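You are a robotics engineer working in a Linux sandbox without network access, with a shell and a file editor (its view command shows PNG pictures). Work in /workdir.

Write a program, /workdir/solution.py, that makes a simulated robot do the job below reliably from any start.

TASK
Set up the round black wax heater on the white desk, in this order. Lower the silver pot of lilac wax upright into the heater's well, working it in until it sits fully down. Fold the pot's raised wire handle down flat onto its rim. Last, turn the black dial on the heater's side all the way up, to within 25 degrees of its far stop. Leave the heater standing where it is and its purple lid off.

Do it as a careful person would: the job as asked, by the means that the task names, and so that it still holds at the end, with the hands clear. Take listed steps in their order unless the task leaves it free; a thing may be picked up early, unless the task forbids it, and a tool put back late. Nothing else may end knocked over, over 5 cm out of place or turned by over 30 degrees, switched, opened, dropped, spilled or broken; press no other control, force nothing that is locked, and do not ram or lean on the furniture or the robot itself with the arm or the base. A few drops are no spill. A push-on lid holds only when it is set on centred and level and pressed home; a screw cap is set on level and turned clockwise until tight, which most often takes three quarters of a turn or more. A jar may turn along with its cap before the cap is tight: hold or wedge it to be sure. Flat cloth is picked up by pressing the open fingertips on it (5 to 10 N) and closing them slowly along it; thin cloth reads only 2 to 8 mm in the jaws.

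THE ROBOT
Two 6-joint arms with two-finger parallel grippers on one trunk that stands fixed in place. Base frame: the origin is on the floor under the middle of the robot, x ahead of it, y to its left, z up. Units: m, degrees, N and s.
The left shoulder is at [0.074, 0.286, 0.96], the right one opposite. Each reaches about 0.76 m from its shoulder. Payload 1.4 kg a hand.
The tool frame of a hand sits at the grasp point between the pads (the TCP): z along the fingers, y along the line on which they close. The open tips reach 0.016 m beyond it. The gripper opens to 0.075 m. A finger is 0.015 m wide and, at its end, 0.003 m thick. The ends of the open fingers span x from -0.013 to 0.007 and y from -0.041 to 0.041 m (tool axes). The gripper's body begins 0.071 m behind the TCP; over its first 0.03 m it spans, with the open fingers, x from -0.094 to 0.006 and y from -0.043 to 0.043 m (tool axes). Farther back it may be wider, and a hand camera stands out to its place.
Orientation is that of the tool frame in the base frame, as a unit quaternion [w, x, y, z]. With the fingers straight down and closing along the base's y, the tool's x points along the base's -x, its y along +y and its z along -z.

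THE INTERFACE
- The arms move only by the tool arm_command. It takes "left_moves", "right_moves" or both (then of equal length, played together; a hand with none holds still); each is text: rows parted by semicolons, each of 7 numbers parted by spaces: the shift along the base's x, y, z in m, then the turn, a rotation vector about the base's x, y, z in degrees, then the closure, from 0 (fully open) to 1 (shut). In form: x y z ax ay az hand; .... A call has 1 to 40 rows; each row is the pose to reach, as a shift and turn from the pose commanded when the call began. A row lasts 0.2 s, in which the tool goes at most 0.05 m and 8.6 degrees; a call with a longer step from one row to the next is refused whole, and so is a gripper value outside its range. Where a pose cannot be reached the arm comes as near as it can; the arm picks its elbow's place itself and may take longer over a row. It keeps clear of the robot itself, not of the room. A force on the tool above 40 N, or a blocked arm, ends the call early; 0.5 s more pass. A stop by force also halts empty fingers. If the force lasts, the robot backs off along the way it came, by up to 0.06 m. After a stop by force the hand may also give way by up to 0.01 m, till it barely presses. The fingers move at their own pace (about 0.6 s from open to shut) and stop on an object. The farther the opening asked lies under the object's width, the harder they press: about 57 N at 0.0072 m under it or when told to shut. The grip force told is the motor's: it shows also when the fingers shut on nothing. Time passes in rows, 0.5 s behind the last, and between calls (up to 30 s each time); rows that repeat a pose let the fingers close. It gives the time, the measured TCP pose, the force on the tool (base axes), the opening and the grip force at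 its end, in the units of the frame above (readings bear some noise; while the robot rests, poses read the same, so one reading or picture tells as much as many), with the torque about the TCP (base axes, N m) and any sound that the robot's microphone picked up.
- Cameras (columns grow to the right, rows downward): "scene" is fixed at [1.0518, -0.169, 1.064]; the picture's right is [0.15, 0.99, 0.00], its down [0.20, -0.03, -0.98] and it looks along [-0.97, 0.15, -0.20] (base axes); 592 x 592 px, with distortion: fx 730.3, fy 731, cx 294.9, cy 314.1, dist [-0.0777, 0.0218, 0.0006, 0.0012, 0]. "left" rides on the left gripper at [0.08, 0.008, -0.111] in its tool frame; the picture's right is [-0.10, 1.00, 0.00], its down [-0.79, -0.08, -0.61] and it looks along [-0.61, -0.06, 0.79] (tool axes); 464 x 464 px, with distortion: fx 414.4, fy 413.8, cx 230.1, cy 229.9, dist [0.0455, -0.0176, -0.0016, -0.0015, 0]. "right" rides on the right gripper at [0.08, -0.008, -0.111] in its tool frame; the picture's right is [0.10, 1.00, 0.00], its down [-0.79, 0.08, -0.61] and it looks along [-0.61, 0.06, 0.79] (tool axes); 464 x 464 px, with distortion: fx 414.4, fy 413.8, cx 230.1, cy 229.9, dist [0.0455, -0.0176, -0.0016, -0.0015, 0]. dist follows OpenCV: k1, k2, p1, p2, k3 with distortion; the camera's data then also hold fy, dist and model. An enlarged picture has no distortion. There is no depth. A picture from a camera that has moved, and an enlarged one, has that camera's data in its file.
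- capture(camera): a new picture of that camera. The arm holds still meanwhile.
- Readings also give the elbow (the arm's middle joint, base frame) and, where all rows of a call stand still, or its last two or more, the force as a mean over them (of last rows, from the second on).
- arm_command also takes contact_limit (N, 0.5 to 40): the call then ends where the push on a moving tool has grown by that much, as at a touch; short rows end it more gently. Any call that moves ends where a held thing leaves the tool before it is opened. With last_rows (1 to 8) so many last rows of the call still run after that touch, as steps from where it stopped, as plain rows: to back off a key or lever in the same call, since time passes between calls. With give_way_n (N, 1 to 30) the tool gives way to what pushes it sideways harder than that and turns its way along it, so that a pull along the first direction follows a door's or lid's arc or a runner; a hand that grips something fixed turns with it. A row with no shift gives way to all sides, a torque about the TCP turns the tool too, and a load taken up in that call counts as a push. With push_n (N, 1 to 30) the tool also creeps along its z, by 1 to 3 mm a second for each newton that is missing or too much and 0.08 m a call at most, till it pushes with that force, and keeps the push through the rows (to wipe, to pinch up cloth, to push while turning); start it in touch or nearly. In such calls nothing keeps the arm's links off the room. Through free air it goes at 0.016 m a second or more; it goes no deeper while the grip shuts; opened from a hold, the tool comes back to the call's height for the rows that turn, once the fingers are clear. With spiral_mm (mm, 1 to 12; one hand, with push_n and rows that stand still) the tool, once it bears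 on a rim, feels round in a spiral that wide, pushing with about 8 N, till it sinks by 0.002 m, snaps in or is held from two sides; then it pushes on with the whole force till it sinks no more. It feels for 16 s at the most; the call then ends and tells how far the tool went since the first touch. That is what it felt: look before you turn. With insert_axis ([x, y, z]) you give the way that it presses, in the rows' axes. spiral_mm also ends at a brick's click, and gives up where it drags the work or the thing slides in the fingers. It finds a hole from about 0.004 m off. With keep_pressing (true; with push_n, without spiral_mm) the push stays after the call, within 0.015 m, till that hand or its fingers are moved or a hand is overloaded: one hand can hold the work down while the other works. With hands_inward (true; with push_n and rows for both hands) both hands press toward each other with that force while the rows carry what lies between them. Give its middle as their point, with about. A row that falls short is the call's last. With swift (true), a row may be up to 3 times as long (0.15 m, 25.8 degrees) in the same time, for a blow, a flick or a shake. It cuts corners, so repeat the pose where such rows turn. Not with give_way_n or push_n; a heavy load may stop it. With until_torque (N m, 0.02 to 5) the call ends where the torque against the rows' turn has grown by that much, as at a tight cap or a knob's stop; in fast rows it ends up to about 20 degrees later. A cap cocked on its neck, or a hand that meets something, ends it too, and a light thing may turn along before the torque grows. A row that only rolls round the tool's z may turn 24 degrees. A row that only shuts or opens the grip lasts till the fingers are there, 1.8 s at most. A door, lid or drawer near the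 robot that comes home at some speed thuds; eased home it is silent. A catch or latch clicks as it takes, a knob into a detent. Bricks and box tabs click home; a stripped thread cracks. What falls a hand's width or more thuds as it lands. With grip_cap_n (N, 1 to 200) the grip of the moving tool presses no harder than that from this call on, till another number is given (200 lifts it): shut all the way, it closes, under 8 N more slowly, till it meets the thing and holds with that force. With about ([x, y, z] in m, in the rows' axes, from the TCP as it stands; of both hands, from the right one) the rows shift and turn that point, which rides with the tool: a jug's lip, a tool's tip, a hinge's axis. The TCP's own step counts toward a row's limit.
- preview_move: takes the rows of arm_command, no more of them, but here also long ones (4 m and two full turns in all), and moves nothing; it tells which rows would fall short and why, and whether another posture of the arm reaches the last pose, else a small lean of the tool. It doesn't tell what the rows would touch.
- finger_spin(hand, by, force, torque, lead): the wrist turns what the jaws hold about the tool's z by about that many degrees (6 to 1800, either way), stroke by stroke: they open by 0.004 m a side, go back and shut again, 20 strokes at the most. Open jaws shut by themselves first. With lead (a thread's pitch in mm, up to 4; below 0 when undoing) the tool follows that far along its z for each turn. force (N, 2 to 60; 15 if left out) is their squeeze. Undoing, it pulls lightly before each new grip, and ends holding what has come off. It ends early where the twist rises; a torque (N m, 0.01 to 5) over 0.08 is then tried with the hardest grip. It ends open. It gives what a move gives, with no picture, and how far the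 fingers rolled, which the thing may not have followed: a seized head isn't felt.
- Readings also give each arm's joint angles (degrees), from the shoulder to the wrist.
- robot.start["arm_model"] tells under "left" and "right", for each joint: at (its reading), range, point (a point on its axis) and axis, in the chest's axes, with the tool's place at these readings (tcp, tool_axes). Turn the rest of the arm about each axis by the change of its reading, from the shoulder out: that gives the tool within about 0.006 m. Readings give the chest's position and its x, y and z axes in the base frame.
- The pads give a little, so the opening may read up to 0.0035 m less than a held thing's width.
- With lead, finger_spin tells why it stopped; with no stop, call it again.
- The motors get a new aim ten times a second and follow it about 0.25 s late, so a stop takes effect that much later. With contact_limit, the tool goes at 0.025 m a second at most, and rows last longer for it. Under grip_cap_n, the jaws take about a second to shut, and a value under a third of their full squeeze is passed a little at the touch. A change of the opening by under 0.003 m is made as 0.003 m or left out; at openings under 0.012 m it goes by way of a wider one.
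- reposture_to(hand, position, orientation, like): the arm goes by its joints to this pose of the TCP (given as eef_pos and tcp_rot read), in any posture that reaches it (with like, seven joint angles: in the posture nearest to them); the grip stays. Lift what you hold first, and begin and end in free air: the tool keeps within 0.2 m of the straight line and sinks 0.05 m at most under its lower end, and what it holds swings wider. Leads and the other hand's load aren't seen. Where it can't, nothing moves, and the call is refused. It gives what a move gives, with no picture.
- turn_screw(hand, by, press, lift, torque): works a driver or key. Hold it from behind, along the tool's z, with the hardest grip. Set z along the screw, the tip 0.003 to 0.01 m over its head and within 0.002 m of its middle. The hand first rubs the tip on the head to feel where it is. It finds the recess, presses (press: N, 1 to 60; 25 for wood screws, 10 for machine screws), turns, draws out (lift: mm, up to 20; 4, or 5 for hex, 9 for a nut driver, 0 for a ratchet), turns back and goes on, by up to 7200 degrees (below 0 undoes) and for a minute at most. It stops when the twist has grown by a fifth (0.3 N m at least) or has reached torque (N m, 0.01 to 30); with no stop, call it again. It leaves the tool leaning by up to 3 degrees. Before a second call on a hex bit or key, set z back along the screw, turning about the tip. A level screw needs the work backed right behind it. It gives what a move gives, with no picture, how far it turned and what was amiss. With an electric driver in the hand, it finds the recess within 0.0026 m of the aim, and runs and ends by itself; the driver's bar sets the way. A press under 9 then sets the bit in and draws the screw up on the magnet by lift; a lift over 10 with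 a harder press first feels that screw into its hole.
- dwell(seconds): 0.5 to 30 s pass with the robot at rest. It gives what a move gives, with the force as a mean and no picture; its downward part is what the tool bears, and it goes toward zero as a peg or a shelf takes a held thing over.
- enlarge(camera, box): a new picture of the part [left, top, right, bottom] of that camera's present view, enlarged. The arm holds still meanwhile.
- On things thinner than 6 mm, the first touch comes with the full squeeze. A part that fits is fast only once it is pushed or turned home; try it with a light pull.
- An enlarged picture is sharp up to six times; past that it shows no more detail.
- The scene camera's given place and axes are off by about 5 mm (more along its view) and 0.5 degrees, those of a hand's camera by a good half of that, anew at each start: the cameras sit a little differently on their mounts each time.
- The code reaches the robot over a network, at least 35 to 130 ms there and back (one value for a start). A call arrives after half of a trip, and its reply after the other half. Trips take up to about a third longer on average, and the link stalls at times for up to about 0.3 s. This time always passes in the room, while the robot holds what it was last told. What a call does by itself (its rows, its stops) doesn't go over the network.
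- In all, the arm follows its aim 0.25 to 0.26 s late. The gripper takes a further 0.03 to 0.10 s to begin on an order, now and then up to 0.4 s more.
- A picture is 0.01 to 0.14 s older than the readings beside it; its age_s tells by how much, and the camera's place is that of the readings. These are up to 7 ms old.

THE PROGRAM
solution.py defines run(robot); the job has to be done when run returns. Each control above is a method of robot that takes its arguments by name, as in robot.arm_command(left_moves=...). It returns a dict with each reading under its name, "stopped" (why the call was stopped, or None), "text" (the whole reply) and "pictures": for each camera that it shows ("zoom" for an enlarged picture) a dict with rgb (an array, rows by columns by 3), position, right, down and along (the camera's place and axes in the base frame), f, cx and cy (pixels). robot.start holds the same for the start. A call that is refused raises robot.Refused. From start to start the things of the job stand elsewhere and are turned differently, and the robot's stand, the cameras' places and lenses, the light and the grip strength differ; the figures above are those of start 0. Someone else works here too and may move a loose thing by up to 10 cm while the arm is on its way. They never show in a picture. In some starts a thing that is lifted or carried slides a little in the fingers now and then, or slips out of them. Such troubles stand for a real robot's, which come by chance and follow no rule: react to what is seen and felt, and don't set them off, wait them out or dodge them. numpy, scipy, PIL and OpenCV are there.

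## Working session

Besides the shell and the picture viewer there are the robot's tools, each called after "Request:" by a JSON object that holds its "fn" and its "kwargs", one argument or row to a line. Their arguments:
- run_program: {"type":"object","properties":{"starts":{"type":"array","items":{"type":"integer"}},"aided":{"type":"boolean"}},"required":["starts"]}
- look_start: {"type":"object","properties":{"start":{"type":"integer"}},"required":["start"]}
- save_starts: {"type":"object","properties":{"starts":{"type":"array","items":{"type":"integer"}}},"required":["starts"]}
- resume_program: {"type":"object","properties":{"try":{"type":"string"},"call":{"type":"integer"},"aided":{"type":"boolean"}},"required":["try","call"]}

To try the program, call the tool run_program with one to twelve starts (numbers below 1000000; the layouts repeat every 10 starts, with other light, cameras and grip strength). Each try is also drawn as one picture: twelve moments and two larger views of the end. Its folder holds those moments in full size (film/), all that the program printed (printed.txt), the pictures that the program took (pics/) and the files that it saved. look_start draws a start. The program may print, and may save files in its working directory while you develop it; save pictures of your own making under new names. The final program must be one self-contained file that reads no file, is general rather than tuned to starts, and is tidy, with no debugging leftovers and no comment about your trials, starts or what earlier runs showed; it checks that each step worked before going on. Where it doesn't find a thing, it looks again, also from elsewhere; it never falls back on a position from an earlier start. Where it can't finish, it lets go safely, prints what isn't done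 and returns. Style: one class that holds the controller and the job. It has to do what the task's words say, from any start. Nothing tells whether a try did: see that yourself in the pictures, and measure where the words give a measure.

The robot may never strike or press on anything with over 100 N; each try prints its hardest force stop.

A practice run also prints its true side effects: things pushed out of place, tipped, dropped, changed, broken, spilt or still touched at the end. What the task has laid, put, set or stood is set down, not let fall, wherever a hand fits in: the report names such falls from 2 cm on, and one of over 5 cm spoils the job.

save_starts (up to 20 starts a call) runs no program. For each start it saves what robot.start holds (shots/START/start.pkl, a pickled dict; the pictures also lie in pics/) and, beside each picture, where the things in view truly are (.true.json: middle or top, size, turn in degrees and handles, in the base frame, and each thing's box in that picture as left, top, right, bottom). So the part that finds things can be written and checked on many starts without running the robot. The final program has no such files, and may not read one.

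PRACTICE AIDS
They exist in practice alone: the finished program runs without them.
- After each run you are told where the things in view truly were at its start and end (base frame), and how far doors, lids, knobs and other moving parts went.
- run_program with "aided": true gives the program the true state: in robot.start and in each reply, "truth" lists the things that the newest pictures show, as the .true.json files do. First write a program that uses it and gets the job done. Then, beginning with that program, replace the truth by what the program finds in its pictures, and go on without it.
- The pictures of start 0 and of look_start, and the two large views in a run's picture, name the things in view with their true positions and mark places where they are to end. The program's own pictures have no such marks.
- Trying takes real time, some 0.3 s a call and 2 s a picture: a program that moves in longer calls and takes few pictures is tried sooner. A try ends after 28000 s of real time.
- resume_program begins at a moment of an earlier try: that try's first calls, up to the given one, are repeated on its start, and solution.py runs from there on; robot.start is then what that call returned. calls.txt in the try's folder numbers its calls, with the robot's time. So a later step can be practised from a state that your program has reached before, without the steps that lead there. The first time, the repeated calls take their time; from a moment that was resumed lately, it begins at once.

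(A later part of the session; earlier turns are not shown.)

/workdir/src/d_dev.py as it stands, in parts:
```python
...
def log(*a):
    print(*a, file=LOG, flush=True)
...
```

Request:
{"fn": "run_program", "kwargs": {
  "starts": [34,35,36,37,38,39,40,41,42,43,44,45],
  "aided": true
}}

```text
start 34: the program ran to its end; ended at 221 s after 153 calls; force stops 0; side effects: none; picture: runs/015_start34/film.png
truly, at the start (base frame, m): wax pot middle [0.665, -0.006, 0.773], turned 138.0 degrees; wax heater well top [0.382, 0.107, 0.764], turned -45.0 degrees; pot handle middle [0.665, -0.006, 0.846], turned to 90.0 degrees (shut 0.0, open 100.0); heater dial middle [0.42, 0.021, 0.786], turned to 0.0 degrees (shut 0.0, open 240.0); wax heater middle [0.382, 0.107, 0.783], turned -45.0 degrees; wax heater cord middle [0.452, 0.158, 0.747]; wax heater lid middle [0.219, 0.318, 0.76], turned -45.0 degrees; wax heater plug middle [0.498, 0.219, 0.76], turned -27.0 degrees; round mouse mat middle [0.529, 0.284, 0.741], turned -45.0 degrees; mouse middle [0.519, 0.341, 0.761], turned -37.0 degrees; silver striped mouse middle [0.578, 0.291, 0.761], turned -31.0 degrees; mouse cord middle [0.506, 0.385, 0.752]; screw middle [0.264, 0.483, 0.742], turned -38.0 degrees
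truly, at the end (base frame, m): wax pot middle [0.382, 0.105, 0.797], turned 149.0 degrees; wax heater well top [0.38, 0.106, 0.764], turned -47.0 degrees; pot handle middle [0.363, 0.073, 0.834], turned to 1.2 degrees (shut 0.0, open 100.0); heater dial middle [0.416, 0.019, 0.786], turned to 235.4 degrees (shut 0.0, open 240.0); wax heater lid middle [0.219, 0.318, 0.76], turned -45.0 degrees; screw middle [0.264, 0.483, 0.742], turned -38.0 degrees; mouse cord middle [0.506, 0.385, 0.752]; mouse middle [0.519, 0.341, 0.761], turned -37.0 degrees; scooter handlebar middle [0.414, -0.536, 0.791], turned to 0.1 degrees (shut 0.0, open -66.0); wax heater plug middle [0.499, 0.219, 0.76], turned -27.0 degrees; round mouse mat middle [0.529, 0.284, 0.741], turned -45.0 degrees; wax heater middle [0.38, 0.106, 0.783], turned -47.0 degrees; wax heater cord middle [0.453, 0.158, 0.747]; narrow paint brush middle [0.596, 0.433, 0.773], turned -48.0 degrees; silver striped mouse middle [0.578, 0.291, 0.761], turned -31.0 degrees; old modem middle [0.617, 0.433, 0.754], turned -48.0 degrees
truly, parts that move: pot handle turns from 0 (shut) to 100 (open) degrees: 90 at the start, 1.2 to 100 on the way, 1.2 at the end; heater dial turns from 0 (shut) to 240 (open) degrees: 0 at the start, 0 to 235.4 on the way, 235.4 at the end; ctrl key slides from 0 (shut) to 3 (open) mm: -0 at the start, -0 to -0 on the way, -0 at the end; fn key slides from 0 (shut) to 3 (open) mm: -0 at the start, -0 to -0 on the way, -0 at the end; shift key slides from 0 (shut) to 3 (open) mm: -0 at the start, -0 to -0 on the way, -0 at the end; alt key slides from 0 (shut) to 3 (open) mm: -0 at the start, -0 to -0 on the way, -0 at the end; caps key slides from 0 (shut) to 3 (open) mm: -0 at the start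, -0 to -0 on the way, -0 at the end; z key slides from 0 (shut) to 3 (open) mm: -0 at the start, -0 to -0 on the way, -0 at the end
Done: the pot is seated, its handle is flat and the dial is turned up.

start 35: the program ran to its end; ended at 203 s after 139 calls; force stops 0; side effects: none; picture: runs/015_start35/film.png
truly, at the start (base frame, m): wax pot middle [0.596, -0.04, 0.773], turned -67.0 degrees; wax heater well top [0.382, 0.108, 0.764], turned -45.0 degrees; pot handle middle [0.596, -0.04, 0.846], turned to 90.0 degrees (shut 0.0, open 100.0); heater dial middle [0.42, 0.021, 0.786], turned to 0.0 degrees (shut 0.0, open 240.0); wax heater middle [0.382, 0.108, 0.783], turned -45.0 degrees; wax heater cord middle [0.452, 0.158, 0.747]; wax heater lid middle [0.219, 0.318, 0.76], turned -45.0 degrees; wax heater plug middle [0.497, 0.219, 0.76], turned -27.0 degrees; round mouse mat middle [0.529, 0.284, 0.741], turned -45.0 degrees; mouse middle [0.519, 0.341, 0.761], turned -37.0 degrees; silver striped mouse middle [0.578, 0.292, 0.761], turned -31.0 degrees; mouse cord middle [0.506, 0.385, 0.752]; screw middle [0.276, 0.49, 0.742], turned -55.0 degrees; screw middle [0.293, 0.503, 0.742], turned -50.0 degrees
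truly, at the end (base frame, m): wax pot middle [0.385, 0.106, 0.797], turned -31.0 degrees; wax heater well top [0.383, 0.108, 0.764], turned -44.0 degrees; pot handle middle [0.404, 0.137, 0.834], turned to 1.4 degrees (shut 0.0, open 100.0); heater dial middle [0.422, 0.022, 0.786], turned to 235.8 degrees (shut 0.0, open 240.0); wax heater lid middle [0.219, 0.318, 0.76], turned -45.0 degrees; screw middle [0.276, 0.49, 0.742], turned -55.0 degrees; screw middle [0.293, 0.503, 0.742], turned -50.0 degrees; screw middle [0.295, 0.518, 0.742], turned -35.0 degrees; screw middle [0.312, 0.518, 0.742], turned -25.0 degrees; mouse cord middle [0.506, 0.385, 0.752]; mouse middle [0.519, 0.341, 0.761], turned -37.0 degrees; scooter handlebar middle [0.414, -0.536, 0.791], turned to 0.1 degrees (shut 0.0, open -66.0); wax heater plug middle [0.499, 0.219, 0.76], turned -27.0 degrees; round mouse mat middle [0.529, 0.284, 0.741], turned -45.0 degrees; wax heater middle [0.383, 0.108, 0.783], turned -44.0 degrees; wax heater cord middle [0.453, 0.158, 0.747]
truly, parts that move: pot handle turns from 0 (shut) to 100 (open) degrees: 90 at the start, 1.4 to 90 on the way, 1.4 at the end; heater dial turns from 0 (shut) to 240 (open) degrees: 0 at the start, 0 to 235.8 on the way, 235.8 at the end; ctrl key slides from 0 (shut) to 3 (open) mm: -0 at the start, -0 to -0 on the way, -0 at the end; fn key slides from 0 (shut) to 3 (open) mm: -0 at the start, -0 to -0 on the way, -0 at the end; shift key slides from 0 (shut) to 3 (open) mm: -0 at the start, -0 to -0 on the way, -0 at the end; alt key slides from 0 (shut) to 3 (open) mm: -0 at the start, -0 to -0 on the way, -0 at the end; z key slides from 0 (shut) to 3 (open) mm: -0 at the start, -0 to -0 on the way, -0 at the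 end; x key slides from 0 (shut) to 3 (open) mm: -0 at the start, -0 to -0 on the way, -0 at the end
Done: the pot is seated, its handle is flat and the dial is turned up.

start 36: the program ran to its end; ended at 241 s after 166 calls; force stops 0; side effects: none; picture: runs/015_start36/film.png
truly, at the start (base frame, m): wax pot middle [0.682, -0.041, 0.773], turned 158.0 degrees; wax heater well top [0.417, 0.072, 0.764], turned -45.0 degrees; pot handle middle [0.682, -0.041, 0.846], turned to 90.0 degrees (shut 0.0, open 100.0); heater dial middle [0.455, -0.014, 0.786], turned to 0.0 degrees (shut 0.0, open 240.0); wax heater middle [0.417, 0.072, 0.783], turned -45.0 degrees; wax heater lid middle [0.254, 0.283, 0.76], turned -45.0 degrees; wax heater cord middle [0.487, 0.123, 0.747]; wax heater plug middle [0.533, 0.184, 0.76], turned -27.0 degrees; round mouse mat middle [0.564, 0.249, 0.741], turned -45.0 degrees; mouse middle [0.554, 0.306, 0.761], turned -37.0 degrees
truly, at the end (base frame, m): wax pot middle [0.416, 0.071, 0.797], turned 146.0 degrees; wax heater well top [0.414, 0.073, 0.764], turned -47.0 degrees; pot handle middle [0.396, 0.04, 0.834], turned to 0.7 degrees (shut 0.0, open 100.0); heater dial middle [0.449, -0.015, 0.786], turned to 240.0 degrees (shut 0.0, open 240.0); wax heater lid middle [0.254, 0.283, 0.76], turned -45.0 degrees; screw middle [0.348, 0.482, 0.742], turned -25.0 degrees; mouse cord middle [0.541, 0.35, 0.752]; mouse middle [0.554, 0.306, 0.761], turned -37.0 degrees; scooter handlebar middle [0.45, -0.571, 0.791], turned to 0.1 degrees (shut 0.0, open -66.0); wax heater plug middle [0.534, 0.183, 0.76], turned -27.0 degrees; round mouse mat middle [0.564, 0.249, 0.741], turned -45.0 degrees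; wax heater middle [0.414, 0.073, 0.783], turned -47.0 degrees; wax heater cord middle [0.488, 0.123, 0.747]; primer tin middle [0.56, 0.605, 0.778], turned -51.0 degrees; silver striped mouse middle [0.614, 0.256, 0.761], turned -31.0 degrees; fuse box cover middle [0.437, 0.739, 0.815], turned -47.0 degrees
truly, parts that move: pot handle turns from 0 (shut) to 100 (open) degrees: 90 at the start, 0.7 to 100 on the way, 0.7 at the end; heater dial turns from 0 (shut) to 240 (open) degrees: 0 at the start, 0 to 240 on the way, 240 at the end; ctrl key slides from 0 (shut) to 3 (open) mm: -0 at the start, -0 to -0 on the way, -0 at the end; fn key slides from 0 (shut) to 3 (open) mm: -0 at the start, -0 to -0 on the way, -0 at the end; alt key slides from 0 (shut) to 3 (open) mm: -0 at the start, -0 to -0 on the way, -0 at the end; z key slides from 0 (shut) to 3 (open) mm: -0 at the start, -0 to -0 on the way, -0 at the end; shift key slides from 0 (shut) to 3 (open) mm: -0 at the start, -0 to -0 on the way, -0 at the end; x key slides from 0 (shut) to 3 (open) mm: -0 at the start, -0 to -0 on the way, -0 at the end
Done: the pot is seated, its handle is flat and the dial is turned up.

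start 37: the program ran to its end; ended at 197 s after 146 calls; force stops 0; side effects: none; picture: runs/015_start37/film.png
truly, at the start (base frame, m): wax pot middle [0.581, -0.052, 0.773], turned 25.0 degrees; wax heater well top [0.382, 0.037, 0.764], turned -45.0 degrees; pot handle middle [0.581, -0.052, 0.846], turned to 90.0 degrees (shut 0.0, open 100.0); heater dial middle [0.42, -0.05, 0.786], turned to 0.0 degrees (shut 0.0, open 240.0); wax heater middle [0.382, 0.037, 0.783], turned -45.0 degrees; wax heater cord middle [0.452, 0.087, 0.747]; wax heater plug middle [0.498, 0.148, 0.76], turned -27.0 degrees; round mouse mat middle [0.529, 0.214, 0.741], turned -45.0 degrees; mouse middle [0.519, 0.27, 0.761], turned -37.0 degrees; silver striped mouse middle [0.578, 0.221, 0.761], turned -31.0 degrees; mouse cord middle [0.506, 0.314, 0.752]; narrow paint brush middle [0.596, 0.363, 0.773], turned -48.0 degrees
truly, at the end (base frame, m): wax pot middle [0.381, 0.037, 0.797], turned 45.0 degrees; wax heater well top [0.379, 0.035, 0.764], turned -47.0 degrees; pot handle middle [0.355, 0.063, 0.834], turned to 2.0 degrees (shut 0.0, open 100.0); heater dial middle [0.414, -0.053, 0.786], turned to 240.0 degrees (shut 0.0, open 240.0); mouse cord middle [0.506, 0.314, 0.752]; fixing kit box middle [0.325, 0.633, 0.762], turned -48.0 degrees; mouse middle [0.519, 0.27, 0.761], turned -37.0 degrees; primer tin middle [0.525, 0.569, 0.778], turned -51.0 degrees; fuse box cover middle [0.402, 0.704, 0.815], turned -47.0 degrees; carton flap middle [0.651, 0.491, 0.97], turned to 26.9 degrees (shut 0.0, open 170.0); letter middle [0.382, 0.718, 0.829], its own corners [[0.202, 0.691, 0.828], [0.348, 0.54, 0.829], [0.562, 0.746, 0.829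], [0.416, 0.897, 0.828]], 100% lying open; narrow paint brush middle [0.596, 0.363, 0.773], turned -48.0 degrees; round mouse mat middle [0.529, 0.214, 0.741], turned -45.0 degrees; wax heater middle [0.379, 0.035, 0.783], turned -47.0 degrees; narrow paint brush middle [0.61, 0.39, 0.773], turned -50.0 degrees; wax heater plug middle [0.499, 0.148, 0.76], turned -27.0 degrees
truly, parts that move: pot handle turns from 0 (shut) to 100 (open) degrees: 90 at the start, 2 to 96.4 on the way, 2 at the end; heater dial turns from 0 (shut) to 240 (open) degrees: 0 at the start, 0 to 240 on the way, 240 at the end; carton flap turns from 0 (shut) to 170 (open) degrees: 26.9 at the start, 26.9 to 26.9 on the way, 26.9 at the end; ctrl key slides from 0 (shut) to 3 (open) mm: -0 at the start, -0 to -0 on the way, -0 at the end; fn key slides from 0 (shut) to 3 (open) mm: -0 at the start, -0 to -0 on the way, -0 at the end; alt key slides from 0 (shut) to 3 (open) mm: -0 at the start, -0 to -0 on the way, -0 at the end; shift key slides from 0 (shut) to 3 (open) mm: -0 at the start, -0 to -0 on the way, -0 at the end; z key slides from 0 (shut) to 3 (open) mm: -0 at the start, -0 to -0 on the way, -0 at the end
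Done: the pot is seated, its handle is flat and the dial is turned up.

start 38: the program ran to its end; ended at 248 s after 163 calls; force stops 0; side effects: none; picture: runs/015_start38/film.png
truly, at the start (base frame, m): wax pot middle [0.657, -0.153, 0.773], turned 96.0 degrees; wax heater well top [0.417, 0.001, 0.764], turned -45.0 degrees; pot handle middle [0.657, -0.153, 0.846], turned to 90.0 degrees (shut 0.0, open 100.0); heater dial middle [0.455, -0.085, 0.786], turned to 0.0 degrees (shut 0.0, open 240.0); wax heater middle [0.417, 0.001, 0.783], turned -45.0 degrees; wax heater lid middle [0.255, 0.212, 0.76], turned -45.0 degrees; wax heater cord middle [0.487, 0.052, 0.747]; wax heater plug middle [0.533, 0.113, 0.76], turned -27.0 degrees; round mouse mat middle [0.564, 0.178, 0.741], turned -45.0 degrees; mouse middle [0.554, 0.235, 0.761], turned -37.0 degrees; mouse cord middle [0.541, 0.279, 0.752]; silver striped mouse middle [0.614, 0.185, 0.761], turned -31.0 degrees
truly, at the end (base frame, m): wax pot middle [0.418, 0.003, 0.797], turned 44.0 degrees; wax heater well top [0.416, 0.0, 0.764], turned -45.0 degrees; pot handle middle [0.392, 0.029, 0.833], turned to 0.6 degrees (shut 0.0, open 100.0); heater dial middle [0.454, -0.086, 0.786], turned to 239.4 degrees (shut 0.0, open 240.0); wax heater lid middle [0.255, 0.212, 0.76], turned -45.0 degrees; fuse box cover middle [0.438, 0.668, 0.815], turned -47.0 degrees; mouse cord middle [0.541, 0.279, 0.752]; letter middle [0.417, 0.683, 0.829], its own corners [[0.237, 0.655, 0.828], [0.383, 0.504, 0.829], [0.597, 0.711, 0.829], [0.451, 0.862, 0.828]], 100% lying open; wax heater middle [0.416, 0.0, 0.783], turned -45.0 degrees; primer tin middle [0.561, 0.534, 0.778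], turned -51.0 degrees; mouse middle [0.554, 0.235, 0.761], turned -37.0 degrees; empty fuse box middle [0.438, 0.668, 0.771], turned -47.0 degrees; round mouse mat middle [0.564, 0.178, 0.741], turned -45.0 degrees; wax heater plug middle [0.534, 0.113, 0.76], turned -26.0 degrees; silver striped mouse middle [0.614, 0.185, 0.761], turned -31.0 degrees; scooter handlebar middle [0.45, -0.642, 0.791], turned to 0.1 degrees (shut 0.0, open -66.0)
truly, parts that move: pot handle turns from 0 (shut) to 100 (open) degrees: 90 at the start, 0.6 to 90 on the way, 0.6 at the end; heater dial turns from 0 (shut) to 240 (open) degrees: 0 at the start, 0 to 239.4 on the way, 239.4 at the end; space key slides from 0 (shut) to 3 (open) mm: -0 at the start, -0 to -0 on the way, -0 at the end; n key slides from 0 (shut) to 3 (open) mm: -0 at the start, -0 to -0 on the way, -0 at the end; fn key slides from 0 (shut) to 3 (open) mm: -0 at the start, -0 to -0 on the way, -0 at the end; ctrl key slides from 0 (shut) to 3 (open) mm: -0 at the start, -0 to -0 on the way, -0 at the end; alt key slides from 0 (shut) to 3 (open) mm: -0 at the start, -0 to -0 on the way, -0 at the end; shift key slides from 0 (shut) to 3 (open) mm: -0 at the start, -0 to -0 on the way, -0 at the end
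Done: the pot is seated, its handle is flat and the dial is turned up.

start 39: the program ran to its end; ended at 269 s after 195 calls; force stops 0; side effects: none; picture: runs/015_start39/film.png
truly, at the start (base frame, m): wax pot middle [0.602, -0.131, 0.773], turned 31.0 degrees; wax heater well top [0.417, 0.002, 0.764], turned -45.0 degrees; pot handle middle [0.602, -0.131, 0.846], turned to 90.0 degrees (shut 0.0, open 100.0); heater dial middle [0.455, -0.085, 0.786], turned to 0.0 degrees (shut 0.0, open 240.0); wax heater lid middle [0.254, 0.212, 0.76], turned -45.0 degrees; wax heater middle [0.417, 0.002, 0.783], turned -45.0 degrees; wax heater cord middle [0.487, 0.052, 0.747]; wax heater plug middle [0.533, 0.113, 0.76], turned -27.0 degrees; mouse middle [0.554, 0.235, 0.761], turned -37.0 degrees; round mouse mat middle [0.564, 0.178, 0.741], turned -45.0 degrees; screw middle [0.299, 0.377, 0.742], turned -37.0 degrees; mouse cord middle [0.541, 0.279, 0.752]; screw middle [0.313, 0.398, 0.742], turned -42.0 degrees; silver striped mouse middle [0.614, 0.186, 0.761], turned -31.0 degrees; narrow paint brush middle [0.631, 0.328, 0.773], turned -48.0 degrees
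truly, at the end (base frame, m): wax pot middle [0.416, 0.0, 0.797], turned 38.0 degrees; wax heater well top [0.414, -0.001, 0.764], turned -48.0 degrees; pot handle middle [0.394, 0.029, 0.834], turned to 0.7 degrees (shut 0.0, open 100.0); heater dial middle [0.448, -0.089, 0.786], turned to 240.0 degrees (shut 0.0, open 240.0); screw middle [0.299, 0.377, 0.742], turned -37.0 degrees; screw middle [0.313, 0.398, 0.742], turned -42.0 degrees; wax heater lid middle [0.254, 0.212, 0.76], turned -45.0 degrees; lacquer tin lid middle [0.561, 0.534, 0.888], turned -51.0 degrees; fixing kit box middle [0.36, 0.597, 0.762], turned -47.0 degrees; lacquer tin middle [0.561, 0.534, 0.854], turned -51.0 degrees; brake lever middle [0.187, -0.61, 1.069], turned to -0.0 degrees (shut 0.0, open 20.0); fuse box cover middle [0.437, 0.668, 0.815], turned -47.0 degrees; mouse cord middle [0.541, 0.279, 0.752]; letter middle [0.417, 0.683, 0.829], its own corners [[0.237, 0.656, 0.828], [0.383, 0.505, 0.829], [0.597, 0.711, 0.829], [0.451, 0.862, 0.828]], 100% lying open; wax heater middle [0.414, -0.001, 0.783], turned -48.0 degrees; primer tin middle [0.561, 0.534, 0.778], turned -51.0 degrees
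truly, parts that move: pot handle turns from 0 (shut) to 100 (open) degrees: 90 at the start, 0.7 to 100 on the way, 0.7 at the end; heater dial turns from 0 (shut) to 240 (open) degrees: 0 at the start, 0 to 240 on the way, 240 at the end; ctrl key slides from 0 (shut) to 3 (open) mm: -0 at the start, -0 to -0 on the way, -0 at the end; fn key slides from 0 (shut) to 3 (open) mm: -0 at the start, -0 to -0 on the way, -0 at the end; alt key slides from 0 (shut) to 3 (open) mm: -0 at the start, -0 to -0 on the way, -0 at the end; shift key slides from 0 (shut) to 3 (open) mm: -0 at the start, -0 to -0 on the way, -0 at the end; z key slides from 0 (shut) to 3 (open) mm: -0 at the start, -0 to -0 on the way, -0 at the end; x key slides from 0 (shut) to 3 (open) mm: -0 at the start, -0 to -0 on the way, -0 at the end
Done: the pot is seated, its handle is flat and the dial is turned up.

start 40: the program ran to its end; ended at 213 s after 148 calls; force stops 0; side effects: none; picture: runs/015_start40/film.png
truly, at the start (base frame, m): wax pot middle [0.493, -0.115, 0.773], turned 146.0 degrees; wax heater well top [0.382, 0.037, 0.764], turned -45.0 degrees; pot handle middle [0.493, -0.115, 0.846], turned to 90.0 degrees (shut 0.0, open 100.0); heater dial middle [0.42, -0.049, 0.786], turned to 0.0 degrees (shut 0.0, open 240.0); wax heater middle [0.382, 0.037, 0.783], turned -45.0 degrees; wax heater cord middle [0.452, 0.087, 0.747]; wax heater lid middle [0.219, 0.248, 0.76], turned -45.0 degrees; wax heater plug middle [0.498, 0.148, 0.76], turned -27.0 degrees; round mouse mat middle [0.529, 0.214, 0.741], turned -45.0 degrees; mouse middle [0.519, 0.27, 0.761], turned -37.0 degrees; scooter handlebar middle [0.414, -0.607, 0.791], turned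 to 0.1 degrees (shut 0.0, open -66.0); mouse cord middle [0.506, 0.314, 0.752]
truly, at the end (base frame, m): wax pot middle [0.377, 0.038, 0.797], turned -134.0 degrees; wax heater well top [0.378, 0.035, 0.764], turned -47.0 degrees; pot handle middle [0.403, 0.013, 0.836], turned to 4.7 degrees (shut 0.0, open 100.0); heater dial middle [0.413, -0.052, 0.786], turned to 238.6 degrees (shut 0.0, open 240.0); screw middle [0.264, 0.412, 0.742], turned -37.0 degrees; wax heater lid middle [0.219, 0.248, 0.76], turned -45.0 degrees; mouse cord middle [0.506, 0.314, 0.752]; mouse middle [0.519, 0.27, 0.761], turned -37.0 degrees; wax heater middle [0.378, 0.035, 0.783], turned -47.0 degrees; round mouse mat middle [0.529, 0.214, 0.741], turned -45.0 degrees; wax heater plug middle [0.499, 0.148, 0.76], turned -27.0 degrees; scooter handlebar middle [0.414, -0.607, 0.791], turned to 0.1 degrees (shut 0.0, open -66.0); wax heater cord middle [0.453, 0.087, 0.747]
truly, parts that move: pot handle turns from 0 (shut) to 100 (open) degrees: 90 at the start, 4.7 to 100 on the way, 4.7 at the end; heater dial turns from 0 (shut) to 240 (open) degrees: 0 at the start, 0 to 238.6 on the way, 238.6 at the end; scooter handlebar turns from 0 (shut) to -66 (open) degrees: 0.1 at the start, 0.1 to 0.1 on the way, 0.1 at the end; space key slides from 0 (shut) to 3 (open) mm: -0 at the start, -0 to -0 on the way, -0 at the end; b key slides from 0 (shut) to 3 (open) mm: -0 at the start, -0 to -0 on the way, -0 at the end; right alt key slides from 0 (shut) to 3 (open) mm: -0 at the start, -0 to -0 on the way, -0 at the end; carton flap turns from 0 (shut) to 170 (open) degrees: 26.9 at the start, 26.9 to 26.9 on the way, 26.9 at the end; ctrl key slides from 0 (shut) to 3 (open)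 mm: -0 at the start, -0 to -0 on the way, -0 at the end
Done: the pot is seated, its handle is flat and the dial is turned up.

start 41: the program ran to its end; ended at 219 s after 152 calls; force stops 0; side effects: none; picture: runs/015_start41/film.png
truly, at the start (base frame, m): wax pot middle [0.558, -0.177, 0.773], turned -171.0 degrees; wax heater well top [0.417, 0.001, 0.764], turned -45.0 degrees; pot handle middle [0.558, -0.177, 0.846], turned to 90.0 degrees (shut 0.0, open 100.0); heater dial middle [0.455, -0.085, 0.786], turned to 0.0 degrees (shut 0.0, open 240.0); wax heater middle [0.417, 0.001, 0.783], turned -45.0 degrees; wax heater lid middle [0.255, 0.212, 0.76], turned -45.0 degrees; wax heater cord middle [0.487, 0.052, 0.747]; wax heater plug middle [0.533, 0.113, 0.76], turned -27.0 degrees; round mouse mat middle [0.564, 0.178, 0.741], turned -45.0 degrees; mouse middle [0.554, 0.235, 0.761], turned -37.0 degrees; mouse cord middle [0.541, 0.279, 0.752]; silver striped mouse middle [0.614, 0.185, 0.761], turned -31.0 degrees; screw middle [0.348, 0.411, 0.742], turned -25.0 degrees
truly, at the end (base frame, m): wax pot middle [0.416, 0.001, 0.797], turned -141.0 degrees; wax heater well top [0.414, -0.001, 0.764], turned -47.0 degrees; pot handle middle [0.438, -0.028, 0.834], turned to 1.9 degrees (shut 0.0, open 100.0); heater dial middle [0.449, -0.089, 0.786], turned to 240.0 degrees (shut 0.0, open 240.0); screw middle [0.348, 0.411, 0.742], turned -25.0 degrees; wax heater lid middle [0.255, 0.212, 0.76], turned -45.0 degrees; fixing kit box middle [0.36, 0.597, 0.762], turned -48.0 degrees; fuse box cover middle [0.438, 0.668, 0.815], turned -47.0 degrees; mouse cord middle [0.541, 0.279, 0.752]; letter middle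 [0.417, 0.683, 0.829], its own corners [[0.237, 0.655, 0.828], [0.383, 0.504, 0.829], [0.597, 0.711, 0.829], [0.451, 0.862, 0.828]], 100% lying open; wax heater middle [0.414, -0.001, 0.783], turned -47.0 degrees; mouse middle [0.554, 0.235, 0.761], turned -37.0 degrees; empty fuse box middle [0.438, 0.668, 0.771], turned -47.0 degrees; round mouse mat middle [0.564, 0.178, 0.741], turned -45.0 degrees; wax heater plug middle [0.534, 0.112, 0.76], turned -27.0 degrees; scooter handlebar middle [0.45, -0.642, 0.791], turned to 0.1 degrees (shut 0.0, open -66.0)
truly, parts that move: pot handle turns from 0 (shut) to 100 (open) degrees: 90 at the start, 1.9 to 100 on the way, 1.9 at the end; heater dial turns from 0 (shut) to 240 (open) degrees: 0 at the start, 0 to 240 on the way, 240 at the end; ctrl key slides from 0 (shut) to 3 (open) mm: -0 at the start, -0 to -0 on the way, -0 at the end; fn key slides from 0 (shut) to 3 (open) mm: -0 at the start, -0 to -0 on the way, -0 at the end; alt key slides from 0 (shut) to 3 (open) mm: -0 at the start, -0 to -0 on the way, -0 at the end; z key slides from 0 (shut) to 3 (open) mm: -0 at the start, -0 to -0 on the way, -0 at the end; scooter handlebar turns from 0 (shut) to -66 (open) degrees: 0.1 at the start, 0.1 to 0.1 on the way, 0.1 at the end
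Done: the pot is seated, its handle is flat and the dial is turned up.

start 42: the program ran to its end; ended at 225 s after 172 calls; force stops 0; side effects: none; picture: runs/015_start42/film.png
truly, at the start (base frame, m): wax pot middle [0.639, -0.113, 0.773], turned -143.0 degrees; wax heater well top [0.417, 0.072, 0.764], turned -45.0 degrees; pot handle middle [0.639, -0.113, 0.846], turned to 90.0 degrees (shut 0.0, open 100.0); heater dial middle [0.455, -0.014, 0.786], turned to 0.0 degrees (shut 0.0, open 240.0); wax heater middle [0.417, 0.072, 0.783], turned -45.0 degrees; wax heater lid middle [0.255, 0.283, 0.76], turned -45.0 degrees; wax heater cord middle [0.487, 0.123, 0.747]; wax heater plug middle [0.533, 0.183, 0.76], turned -27.0 degrees; round mouse mat middle [0.564, 0.249, 0.741], turned -45.0 degrees; scooter handlebar middle [0.45, -0.571, 0.791], turned to 0.1 degrees (shut 0.0, open -66.0); mouse middle [0.554, 0.306, 0.761], turned -37.0 degrees; silver striped mouse middle [0.614, 0.256, 0.761], turned -31.0 degrees; mouse cord middle [0.541, 0.349, 0.752]
truly, at the end (base frame, m): wax pot middle [0.417, 0.074, 0.797], turned -139.0 degrees; wax heater well top [0.415, 0.071, 0.764], turned -46.0 degrees; pot handle middle [0.441, 0.047, 0.835], turned to 3.6 degrees (shut 0.0, open 100.0); heater dial middle [0.452, -0.016, 0.786], turned to 240.0 degrees (shut 0.0, open 240.0); wax heater lid middle [0.255, 0.283, 0.76], turned -45.0 degrees; mouse cord middle [0.541, 0.349, 0.752]; mouse middle [0.554, 0.306, 0.761], turned -37.0 degrees; scooter handlebar middle [0.45, -0.571, 0.791], turned to 0.1 degrees (shut 0.0, open -66.0); wax heater plug middle [0.534, 0.183, 0.76], turned -27.0 degrees; round mouse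 mat middle [0.564, 0.249, 0.741], turned -45.0 degrees; wax heater middle [0.415, 0.071, 0.783], turned -46.0 degrees; wax heater cord middle [0.488, 0.122, 0.747]; silver striped mouse middle [0.614, 0.256, 0.761], turned -31.0 degrees
truly, parts that move: pot handle turns from 0 (shut) to 100 (open) degrees: 90 at the start, 3.6 to 100 on the way, 3.6 at the end; heater dial turns from 0 (shut) to 240 (open) degrees: 0 at the start, 0 to 240 on the way, 240 at the end; scooter handlebar turns from 0 (shut) to -66 (open) degrees: 0.1 at the start, 0.1 to 0.1 on the way, 0.1 at the end; fn key slides from 0 (shut) to 3 (open) mm: -0 at the start, -0 to -0 on the way, -0 at the end; ctrl key slides from 0 (shut) to 3 (open) mm: -0 at the start, -0 to -0 on the way, -0 at the end; alt key slides from 0 (shut) to 3 (open) mm: -0 at the start, -0 to -0 on the way, -0 at the end; space key slides from 0 (shut) to 3 (open) mm: -0 at the start, -0 to -0 on the way, -0 at the end; z key slides from 0 (shut) to 3 (open) mm: -0 at the start, -0 to -0 on the way, -0 at the end
Done: the pot is seated, its handle is flat and the dial is turned up.

start 43: the program ran to its end; ended at 190 s after 136 calls; force stops 0; side effects: none; picture: runs/015_start43/film.png
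truly, at the start (base frame, m): wax pot middle [0.566, -0.146, 0.773], turned 49.0 degrees; wax heater well top [0.382, 0.037, 0.764], turned -45.0 degrees; pot handle middle [0.566, -0.146, 0.846], turned to 90.0 degrees (shut 0.0, open 100.0); heater dial middle [0.42, -0.049, 0.786], turned to 0.0 degrees (shut 0.0, open 240.0); wax heater middle [0.382, 0.037, 0.783], turned -45.0 degrees; wax heater lid middle [0.219, 0.248, 0.76], turned -45.0 degrees; wax heater cord middle [0.452, 0.087, 0.747]; wax heater plug middle [0.498, 0.148, 0.76], turned -27.0 degrees; round mouse mat middle [0.529, 0.214, 0.741], turned -45.0 degrees; mouse middle [0.519, 0.27, 0.761], turned -37.0 degrees; silver striped mouse middle [0.578, 0.221, 0.761], turned -31.0 degrees; mouse cord middle [0.506, 0.314, 0.752]; screw middle [0.296, 0.447, 0.742], turned -35.0 degrees
truly, at the end (base frame, m): wax pot middle [0.379, 0.036, 0.797], turned 45.0 degrees; wax heater well top [0.377, 0.034, 0.764], turned -48.0 degrees; pot handle middle [0.353, 0.062, 0.833], turned to 0.1 degrees (shut 0.0, open 100.0); heater dial middle [0.411, -0.054, 0.786], turned to 240.0 degrees (shut 0.0, open 240.0); screw middle [0.296, 0.447, 0.742], turned -35.0 degrees; screw middle [0.313, 0.447, 0.742], turned -25.0 degrees; wax heater lid middle [0.219, 0.248, 0.76], turned -45.0 degrees; mouse cord middle [0.506, 0.314, 0.752]; mouse middle [0.519, 0.27, 0.761], turned -37.0 degrees; round mouse mat middle [0.529, 0.214, 0.741], turned -45.0 degrees; wax heater middle [0.377, 0.034, 0.783], turned -48.0 degrees; wax heater plug middle [0.499, 0.148, 0.76], turned -26.0 degrees; scooter handlebar middle [0.414, -0.607, 0.791], turned to 0.1 degrees (shut 0.0, open -66.0); silver striped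 mouse middle [0.578, 0.221, 0.761], turned -31.0 degrees; wax heater cord middle [0.453, 0.087, 0.747]
truly, parts that move: pot handle turns from 0 (shut) to 100 (open) degrees: 90 at the start, 0.1 to 90.2 on the way, 0.1 at the end; heater dial turns from 0 (shut) to 240 (open) degrees: 0 at the start, 0 to 240 on the way, 240 at the end; fn key slides from 0 (shut) to 3 (open) mm: -0 at the start, -0 to -0 on the way, -0 at the end; alt key slides from 0 (shut) to 3 (open) mm: -0 at the start, -0 to -0 on the way, -0 at the end; ctrl key slides from 0 (shut) to 3 (open) mm: -0 at the start, -0 to -0 on the way, -0 at the end; shift key slides from 0 (shut) to 3 (open) mm: -0 at the start, -0 to -0 on the way, -0 at the end; z key slides from 0 (shut) to 3 (open) mm: -0 at the start, -0 to -0 on the way, -0 at the end; space key slides from 0 (shut) to 3 (open) mm: -0 at the start, -0 to -0 on the way, -0 at the end
Done: the pot is seated, its handle is flat and the dial is turned up.

start 44: the program ran to its end; ended at 226 s after 151 calls; force stops 0; side effects: none; picture: runs/015_start44/film.png
truly, at the start (base frame, m): wax pot middle [0.665, -0.006, 0.773], turned 138.0 degrees; wax heater well top [0.382, 0.107, 0.764], turned -45.0 degrees; pot handle middle [0.665, -0.006, 0.846], turned to 90.0 degrees (shut 0.0, open 100.0); heater dial middle [0.42, 0.021, 0.786], turned to 0.0 degrees (shut 0.0, open 240.0); wax heater middle [0.382, 0.107, 0.783], turned -45.0 degrees; wax heater cord middle [0.452, 0.158, 0.747]; wax heater plug middle [0.498, 0.219, 0.76], turned -27.0 degrees; wax heater lid middle [0.219, 0.318, 0.76], turned -45.0 degrees; round mouse mat middle [0.529, 0.284, 0.741], turned -45.0 degrees; mouse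 middle [0.519, 0.341, 0.761], turned -37.0 degrees; silver striped mouse middle [0.578, 0.291, 0.761], turned -31.0 degrees; mouse cord middle [0.506, 0.385, 0.752]
truly, at the end (base frame, m): wax pot middle [0.386, 0.106, 0.797], turned 153.0 degrees; wax heater well top [0.383, 0.108, 0.764], turned -45.0 degrees; pot handle middle [0.369, 0.074, 0.833], turned to -0.0 degrees (shut 0.0, open 100.0); heater dial middle [0.422, 0.022, 0.786], turned to 237.2 degrees (shut 0.0, open 240.0); wax heater lid middle [0.219, 0.318, 0.76], turned -45.0 degrees; screw middle [0.313, 0.518, 0.742], turned -25.0 degrees; mouse cord middle [0.506, 0.385, 0.752]; mouse middle [0.519, 0.341, 0.761], turned -37.0 degrees; scooter handlebar middle [0.414, -0.536, 0.791], turned to 0.1 degrees (shut 0.0, open -66.0); wax heater plug middle [0.499, 0.219, 0.76], turned -27.0 degrees; round mouse mat middle [0.529, 0.284, 0.741], turned -45.0 degrees; wax heater middle [0.383, 0.108, 0.783], turned -45.0 degrees; wax heater cord middle [0.453, 0.158, 0.747]; silver striped mouse middle [0.578, 0.291, 0.761], turned -31.0 degrees; old modem middle [0.617, 0.433, 0.754], turned -48.0 degrees; fuse box cover middle [0.402, 0.774, 0.815], turned -47.0 degrees
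truly, parts that move: pot handle turns from 0 (shut) to 100 (open) degrees: 90 at the start, -0 to 100 on the way, -0 at the end; heater dial turns from 0 (shut) to 240 (open) degrees: 0 at the start, 0 to 237.2 on the way, 237.2 at the end; ctrl key slides from 0 (shut) to 3 (open) mm: -0 at the start, -0 to -0 on the way, -0 at the end; fn key slides from 0 (shut) to 3 (open) mm: -0 at the start, -0 to -0 on the way, -0 at the end; shift key slides from 0 (shut) to 3 (open) mm: -0 at the start, -0 to -0 on the way, -0 at the end; alt key slides from 0 (shut) to 3 (open) mm: -0 at the start, -0 to -0 on the way, -0 at the end; caps key slides from 0 (shut) to 3 (open) mm: -0 at the start, -0 to -0 on the way, -0 at the end; z key slides from 0 (shut) to 3 (open) mm: -0 at the start, -0 to -0 on the way, -0 at the end
Done: the pot is seated, its handle is flat and the dial is turned up.

start 45: the program ran to its end; ended at 199 s after 139 calls; force stops 0; side effects: none; picture: runs/015_start45/film.png
truly, at the start (base frame, m): wax pot middle [0.596, -0.04, 0.773], turned -67.0 degrees; wax heater well top [0.382, 0.108, 0.764], turned -45.0 degrees; pot handle middle [0.596, -0.04, 0.846], turned to 90.0 degrees (shut 0.0, open 100.0); heater dial middle [0.42, 0.021, 0.786], turned to 0.0 degrees (shut 0.0, open 240.0); wax heater middle [0.382, 0.108, 0.783], turned -45.0 degrees; wax heater lid middle [0.219, 0.318, 0.76], turned -45.0 degrees; wax heater cord middle [0.452, 0.158, 0.747]; wax heater plug middle [0.497, 0.219, 0.76], turned -27.0 degrees; round mouse mat middle [0.529, 0.284, 0.741], turned -45.0 degrees; mouse middle [0.519, 0.341, 0.761], turned -37.0 degrees; silver striped mouse middle [0.578, 0.292, 0.761], turned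 -31.0 degrees; mouse cord middle [0.506, 0.385, 0.752]; screw middle [0.312, 0.518, 0.742], turned -25.0 degrees
truly, at the end (base frame, m): wax pot middle [0.384, 0.105, 0.797], turned -33.0 degrees; wax heater well top [0.382, 0.108, 0.764], turned -45.0 degrees; pot handle middle [0.404, 0.136, 0.833], turned to 0.2 degrees (shut 0.0, open 100.0); heater dial middle [0.421, 0.021, 0.786], turned to 232.0 degrees (shut 0.0, open 240.0); wax heater lid middle [0.219, 0.318, 0.76], turned -45.0 degrees; screw middle [0.312, 0.518, 0.742], turned -25.0 degrees; mouse cord middle [0.506, 0.385, 0.752]; mouse middle [0.519, 0.341, 0.761], turned -37.0 degrees; scooter handlebar middle [0.414, -0.536, 0.791], turned to 0.1 degrees (shut 0.0, open -66.0); wax heater plug middle [0.499, 0.219, 0.76], turned -27.0 degrees; round mouse mat middle [0.529, 0.284, 0.741], turned -45.0 degrees; wax heater middle [0.382, 0.108, 0.783], turned -45.0 degrees; wax heater cord middle [0.452, 0.158, 0.747]; silver striped mouse middle [0.578, 0.292, 0.761], turned -31.0 degrees; fuse box cover middle [0.402, 0.774, 0.815], turned -47.0 degrees
truly, parts that move: pot handle turns from 0 (shut) to 100 (open) degrees: 90 at the start, 0.2 to 92.1 on the way, 0.2 at the end; heater dial turns from 0 (shut) to 240 (open) degrees: 0 at the start, 0 to 232 on the way, 232 at the end; ctrl key slides from 0 (shut) to 3 (open) mm: -0 at the start, -0 to -0 on the way, -0 at the end; fn key slides from 0 (shut) to 3 (open) mm: -0 at the start, -0 to -0 on the way, -0 at the end; shift key slides from 0 (shut) to 3 (open) mm: -0 at the start, -0 to -0 on the way, -0 at the end; alt key slides from 0 (shut) to 3 (open) mm: -0 at the start, -0 to -0 on the way, -0 at the end; z key slides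 from 0 (shut) to 3 (open) mm: -0 at the start, -0 to -0 on the way, -0 at the end; x key slides from 0 (shut) to 3 (open) mm: -0 at the start, -0 to -0 on the way, -0 at the end
Done: the pot is seated, its handle is flat and the dial is turned up.
```

```bash
cd /workdir && cat > scan.py <<'EOF'
import sys,glob,re,collections
for d in sorted(sum([glob.glob(p) for p in sys.argv[1:]],[])):
    L=open(d+'/log.txt').read().split('\n')
    n=lambda s:sum(s in l for l in L)
    none=collections.Counter(re.sub(r'^\d+_','',l.split()[1]) for l in L if l.rstrip().split(' T ')[0].rstrip().endswith(('None','None guess off None')) and len(l.split())>1)
    pots=[re.search(r'pot-well (\[.*?\])',l).group(1) for l in L if 'PLAN' in l and 'pot-well' in l]
    H=[re.search(r'lean (\S+)',l).group(1)+'/'+(re.search(r' h (\S+)',l) or [0,'?'])[1] for l in L if 'HANDLE' in l]
    W=[float(re.search(r'w (\S+)',l).group(1)) for l in L if 'stroke_dial<' in l and 0<float(re.search(r' w (\S+)',l).group(1))<0.05]
    print(d.split('/')[1],'hand',[l.split()[1][0] for l in L if 'PLAN' in l][-1:],'plans',n('PLAN'),'sights',n('SIGHT'),'putback',n('put_back<'),'rel',n('release<'),'H',' '.join(H),'strokes',len(W),'minw',min(W or [0]),'none',dict(none),'moved' if len(set(pots))>1 and pots[0][:4]!=pots[-1][:4] else '', pots[0] if pots and len(set(pots))>1 else '', pots[-1] if len(set(pots))>1 else '')
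    for l in L:
        if '!!' in l: print('     ',l[:200])
EOF
python3 scan.py 'runs/014*' 'runs/015*'
```

```text
014_start21 hand ['r'] plans 2 sights 8 putback 0 rel 1 H 2.0/92.8 9.0/100.0 -19.0/71.0 -88.5/2.5 strokes 5 minw 0.0327 none {'s_see_well_examine': 1}   
014_start26 hand ['l'] plans 3 sights 7 putback 0 rel 1 H 1.0/89.3 10.5/100.0 -21.0/68.6 -93.5/-0.0 strokes 6 minw 0.0328 none {}   
014_start30 hand ['r'] plans 2 sights 6 putback 0 rel 1 H 3.0/92.5 9.5/100.0 -15.5/77.4 -88.5/1.6 strokes 5 minw 0.0329 none {}   
014_start31 hand ['r'] plans 4 sights 11 putback 0 rel 2 H 2.0/91.5 9.0/100.0 -20.5/69.5 -90.0/0.4 strokes 5 minw 0.0326 none {'l_see_pot_sight_pot': 1, 's_see_pot_sight_pot': 1, 'None': 1} moved [141.0 -178.0 -24.0] [126.0 -181.0 -24.0]
         !! #13 stopped: stopped in row 4 (right hand): the held thing left the tool; the commanded pose is now the measured one stopped in row 4 (right hand): the held thing left the tool; the commanded po
014_start32 hand ['r'] plans 4 sights 10 putback 0 rel 2 H -1.0/90.0 10.0/100.0 -13.5/76.3 -86.5/3.6 strokes 5 minw 0.0327 none {'s_see_pot_sight_pot': 8, 'None': 1} moved [222.0 -185.0 -24.0] [286.0 -163.0 -24.0]
         !! #67 right hand out of reach, approached as far as the arm can: row 2 (row 2: the arm can't take that pose from this posture; short by 0.008 m and 0.0 degrees)
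         !! #68 right hand out of reach, approached as far as the arm can: row 1 (row 1: the arm can't take that pose from this posture; short by 0.014 m and 2.0 degrees)
         !! #69 right hand out of reach, approached as far as the arm can: row 1 (row 1: the arm can't take that pose from this posture; short by 0.014 m and 2.0 degrees)
         !! #70 right hand out of reach, approached as far as the arm can: row 1 (row 1: the arm can't take that pose from this posture; short by 0.014 m and 2.0 degrees)
         !! #81 right hand out of reach, approached as far as the arm can: row 4 (row 4: joint 4 at its end (1 is at the shoulder); short by 0.008 m and 1.0 degrees)
         !! #91 right hand out of reach, approached as far as the arm can: row 6 (row 6: the arm can't take that pose from this posture; short by 0.016 m and 0.0 degrees)
         !! #92 right hand out of reach, approached as far as the arm can: row 1 (row 1: the arm can't take that pose from this posture; short by 0.013 m and 1.0 degrees)
         !! #93 right hand out of reach, approached as far as the arm can: row 1 (row 1: the arm can't take that pose from this posture; short by 0.016 m and 0.0 degrees)
         !! #94 right hand out of reach, approached as far as the arm can: row 1 (row 1: the arm can't take that pose from this posture; short by 0.015 m and 0.0 degrees)
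014_start33 hand ['r'] plans 4 sights 8 putback 0 rel 2 H -0.5/89.8 21.5/67.6 88.5/2.1 strokes 6 minw 0.0326 none {'s_see_pot_sight_pot': 1, 'None': 1} moved [184.0 -183.0 -24.0] [253.0 -111.0 -24.0]
015_start34 hand ['l'] plans 2 sights 7 putback 0 rel 1 H -5.0/84.9 11.0/100.0 -23.0/66.2 -90.0/1.3 strokes 5 minw 0.0328 none {}   
015_start35 hand ['l'] plans 2 sights 8 putback 0 rel 1 H 3.0/87.6 26.0/63.9 90.5/1.6 strokes 5 minw 0.0328 none {}   
015_start36 hand ['l'] plans 3 sights 7 putback 0 rel 1 H -3.0/86.2 10.0/100.0 -28.0/61.4 -91.0/1.1 strokes 6 minw 0.0325 none {}   
015_start37 hand ['r'] plans 2 sights 10 putback 0 rel 1 H 0.0/90.2 15.0/74.6 89.0/2.2 strokes 5 minw 0.0328 none {'s_see_pot_examine': 1, 's_see_pot_sight_pot': 9}   
015_start38 hand ['r'] plans 2 sights 8 putback 0 rel 1 H 6.0/82.7 19.0/70.7 89.5/1.0 strokes 6 minw 0.0135 none {}   
         !! #94 stopped: stopped in row 10 (right hand): the held thing left the tool; the commanded pose is now the measured one stopped in row 10 (right hand): the held thing left the tool; the commanded 
         !! #104 stopped: stopped in row 10 (right hand): the held thing left the tool; the commanded pose is now the measured one stopped in row 10 (right hand): the held thing left the tool; the commanded
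         !! #133 stopped: stopped in row 10 (right hand): the held thing left the tool; the commanded pose is now the measured one stopped in row 10 (right hand): the held thing left the tool; the commanded
015_start39 hand ['r'] plans 6 sights 10 putback 0 rel 3 H 1.0/88.9 12.5/77.3 -10.5/100.0 15.0/74.0 93.0/0.9 strokes 5 minw 0.0328 none {'l_see_pot_sight_pot': 2, 's_see_pot_sight_pot': 5, 'None': 2} moved [185.0 -133.0 -24.0] [245.0 -116.0 -24.0]
         !! #14 stopped: stopped in row 4 (right hand): the held thing left the tool; the commanded pose is now the measured one stopped in row 4 (right hand): the held thing left the tool; the commanded po
015_start40 hand ['r'] plans 2 sights 7 putback 0 rel 1 H 2.0/91.9 9.5/100.0 -18.5/71.2 -85.5/4.9 strokes 5 minw 0.0328 none {}   
015_start41 hand ['r'] plans 2 sights 8 putback 0 rel 1 H 2.0/91.8 9.5/100.0 -21.5/68.6 -89.5/2.1 strokes 5 minw 0.0327 none {}   
015_start42 hand ['r'] plans 2 sights 14 putback 0 rel 1 H -1.0/90.4 8.0/100.0 -14.0/76.1 -88.5/3.8 strokes 5 minw 0.0328 none {}   
         !! #65 right hand out of reach, approached as far as the arm can: row 4 (row 4: joint 4 at its end (1 is at the shoulder); short by 0.008 m and 0.0 degrees)
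         !! #69 right hand out of reach, approached as far as the arm can: row 2 (row 2: the arm can't take that pose from this posture; short by 0.014 m and 0.0 degrees)
         !! #70 right hand out of reach, approached as far as the arm can: row 1 (row 1: the arm can't take that pose from this posture; short by 0.02 m and 1.0 degrees)
         !! #71 right hand out of reach, approached as far as the arm can: row 1 (row 1: the arm can't take that pose from this posture; short by 0.018 m and 1.0 degrees)
         !! #72 right hand out of reach, approached as far as the arm can: row 1 (row 1: the arm can't take that pose from this posture; short by 0.021 m and 1.0 degrees)
         !! #82 right hand out of reach, approached as far as the arm can: row 4 (row 4: joint 4 at its end (1 is at the shoulder); short by 0.007 m and 1.0 degrees)
         !! #93 right hand out of reach, approached as far as the arm can: row 6 (row 6: the arm can't take that pose from this posture; short by 0.015 m and 0.0 degrees)
         !! #94 right hand out of reach, approached as far as the arm can: row 1 (row 1: the arm can't take that pose from this posture; short by 0.014 m and 0.0 degrees)
         !! #95 right hand out of reach, approached as far as the arm can: row 1 (row 1: the arm can't take that pose from this posture; short by 0.013 m and 0.0 degrees)
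         !! #96 right hand out of reach, approached as far as the arm can: row 1 (row 1: the arm can't take that pose from this posture; short by 0.013 m and 0.0 degrees)
015_start43 hand ['r'] plans 2 sights 7 putback 0 rel 1 H 3.5/89.0 21.5/68.1 93.5/0.3 strokes 5 minw 0.0327 none {}   
015_start44 hand ['l'] plans 2 sights 6 putback 0 rel 1 H 0.5/89.9 11.0/100.0 -28.5/60.6 -91.5/-0.0 strokes 5 minw 0.033 none {}   
015_start45 hand ['l'] plans 2 sights 8 putback 0 rel 1 H 1.5/89.0 17.5/73.5 93.0/0.3 strokes 5 minw 0.0326 none {}   
```

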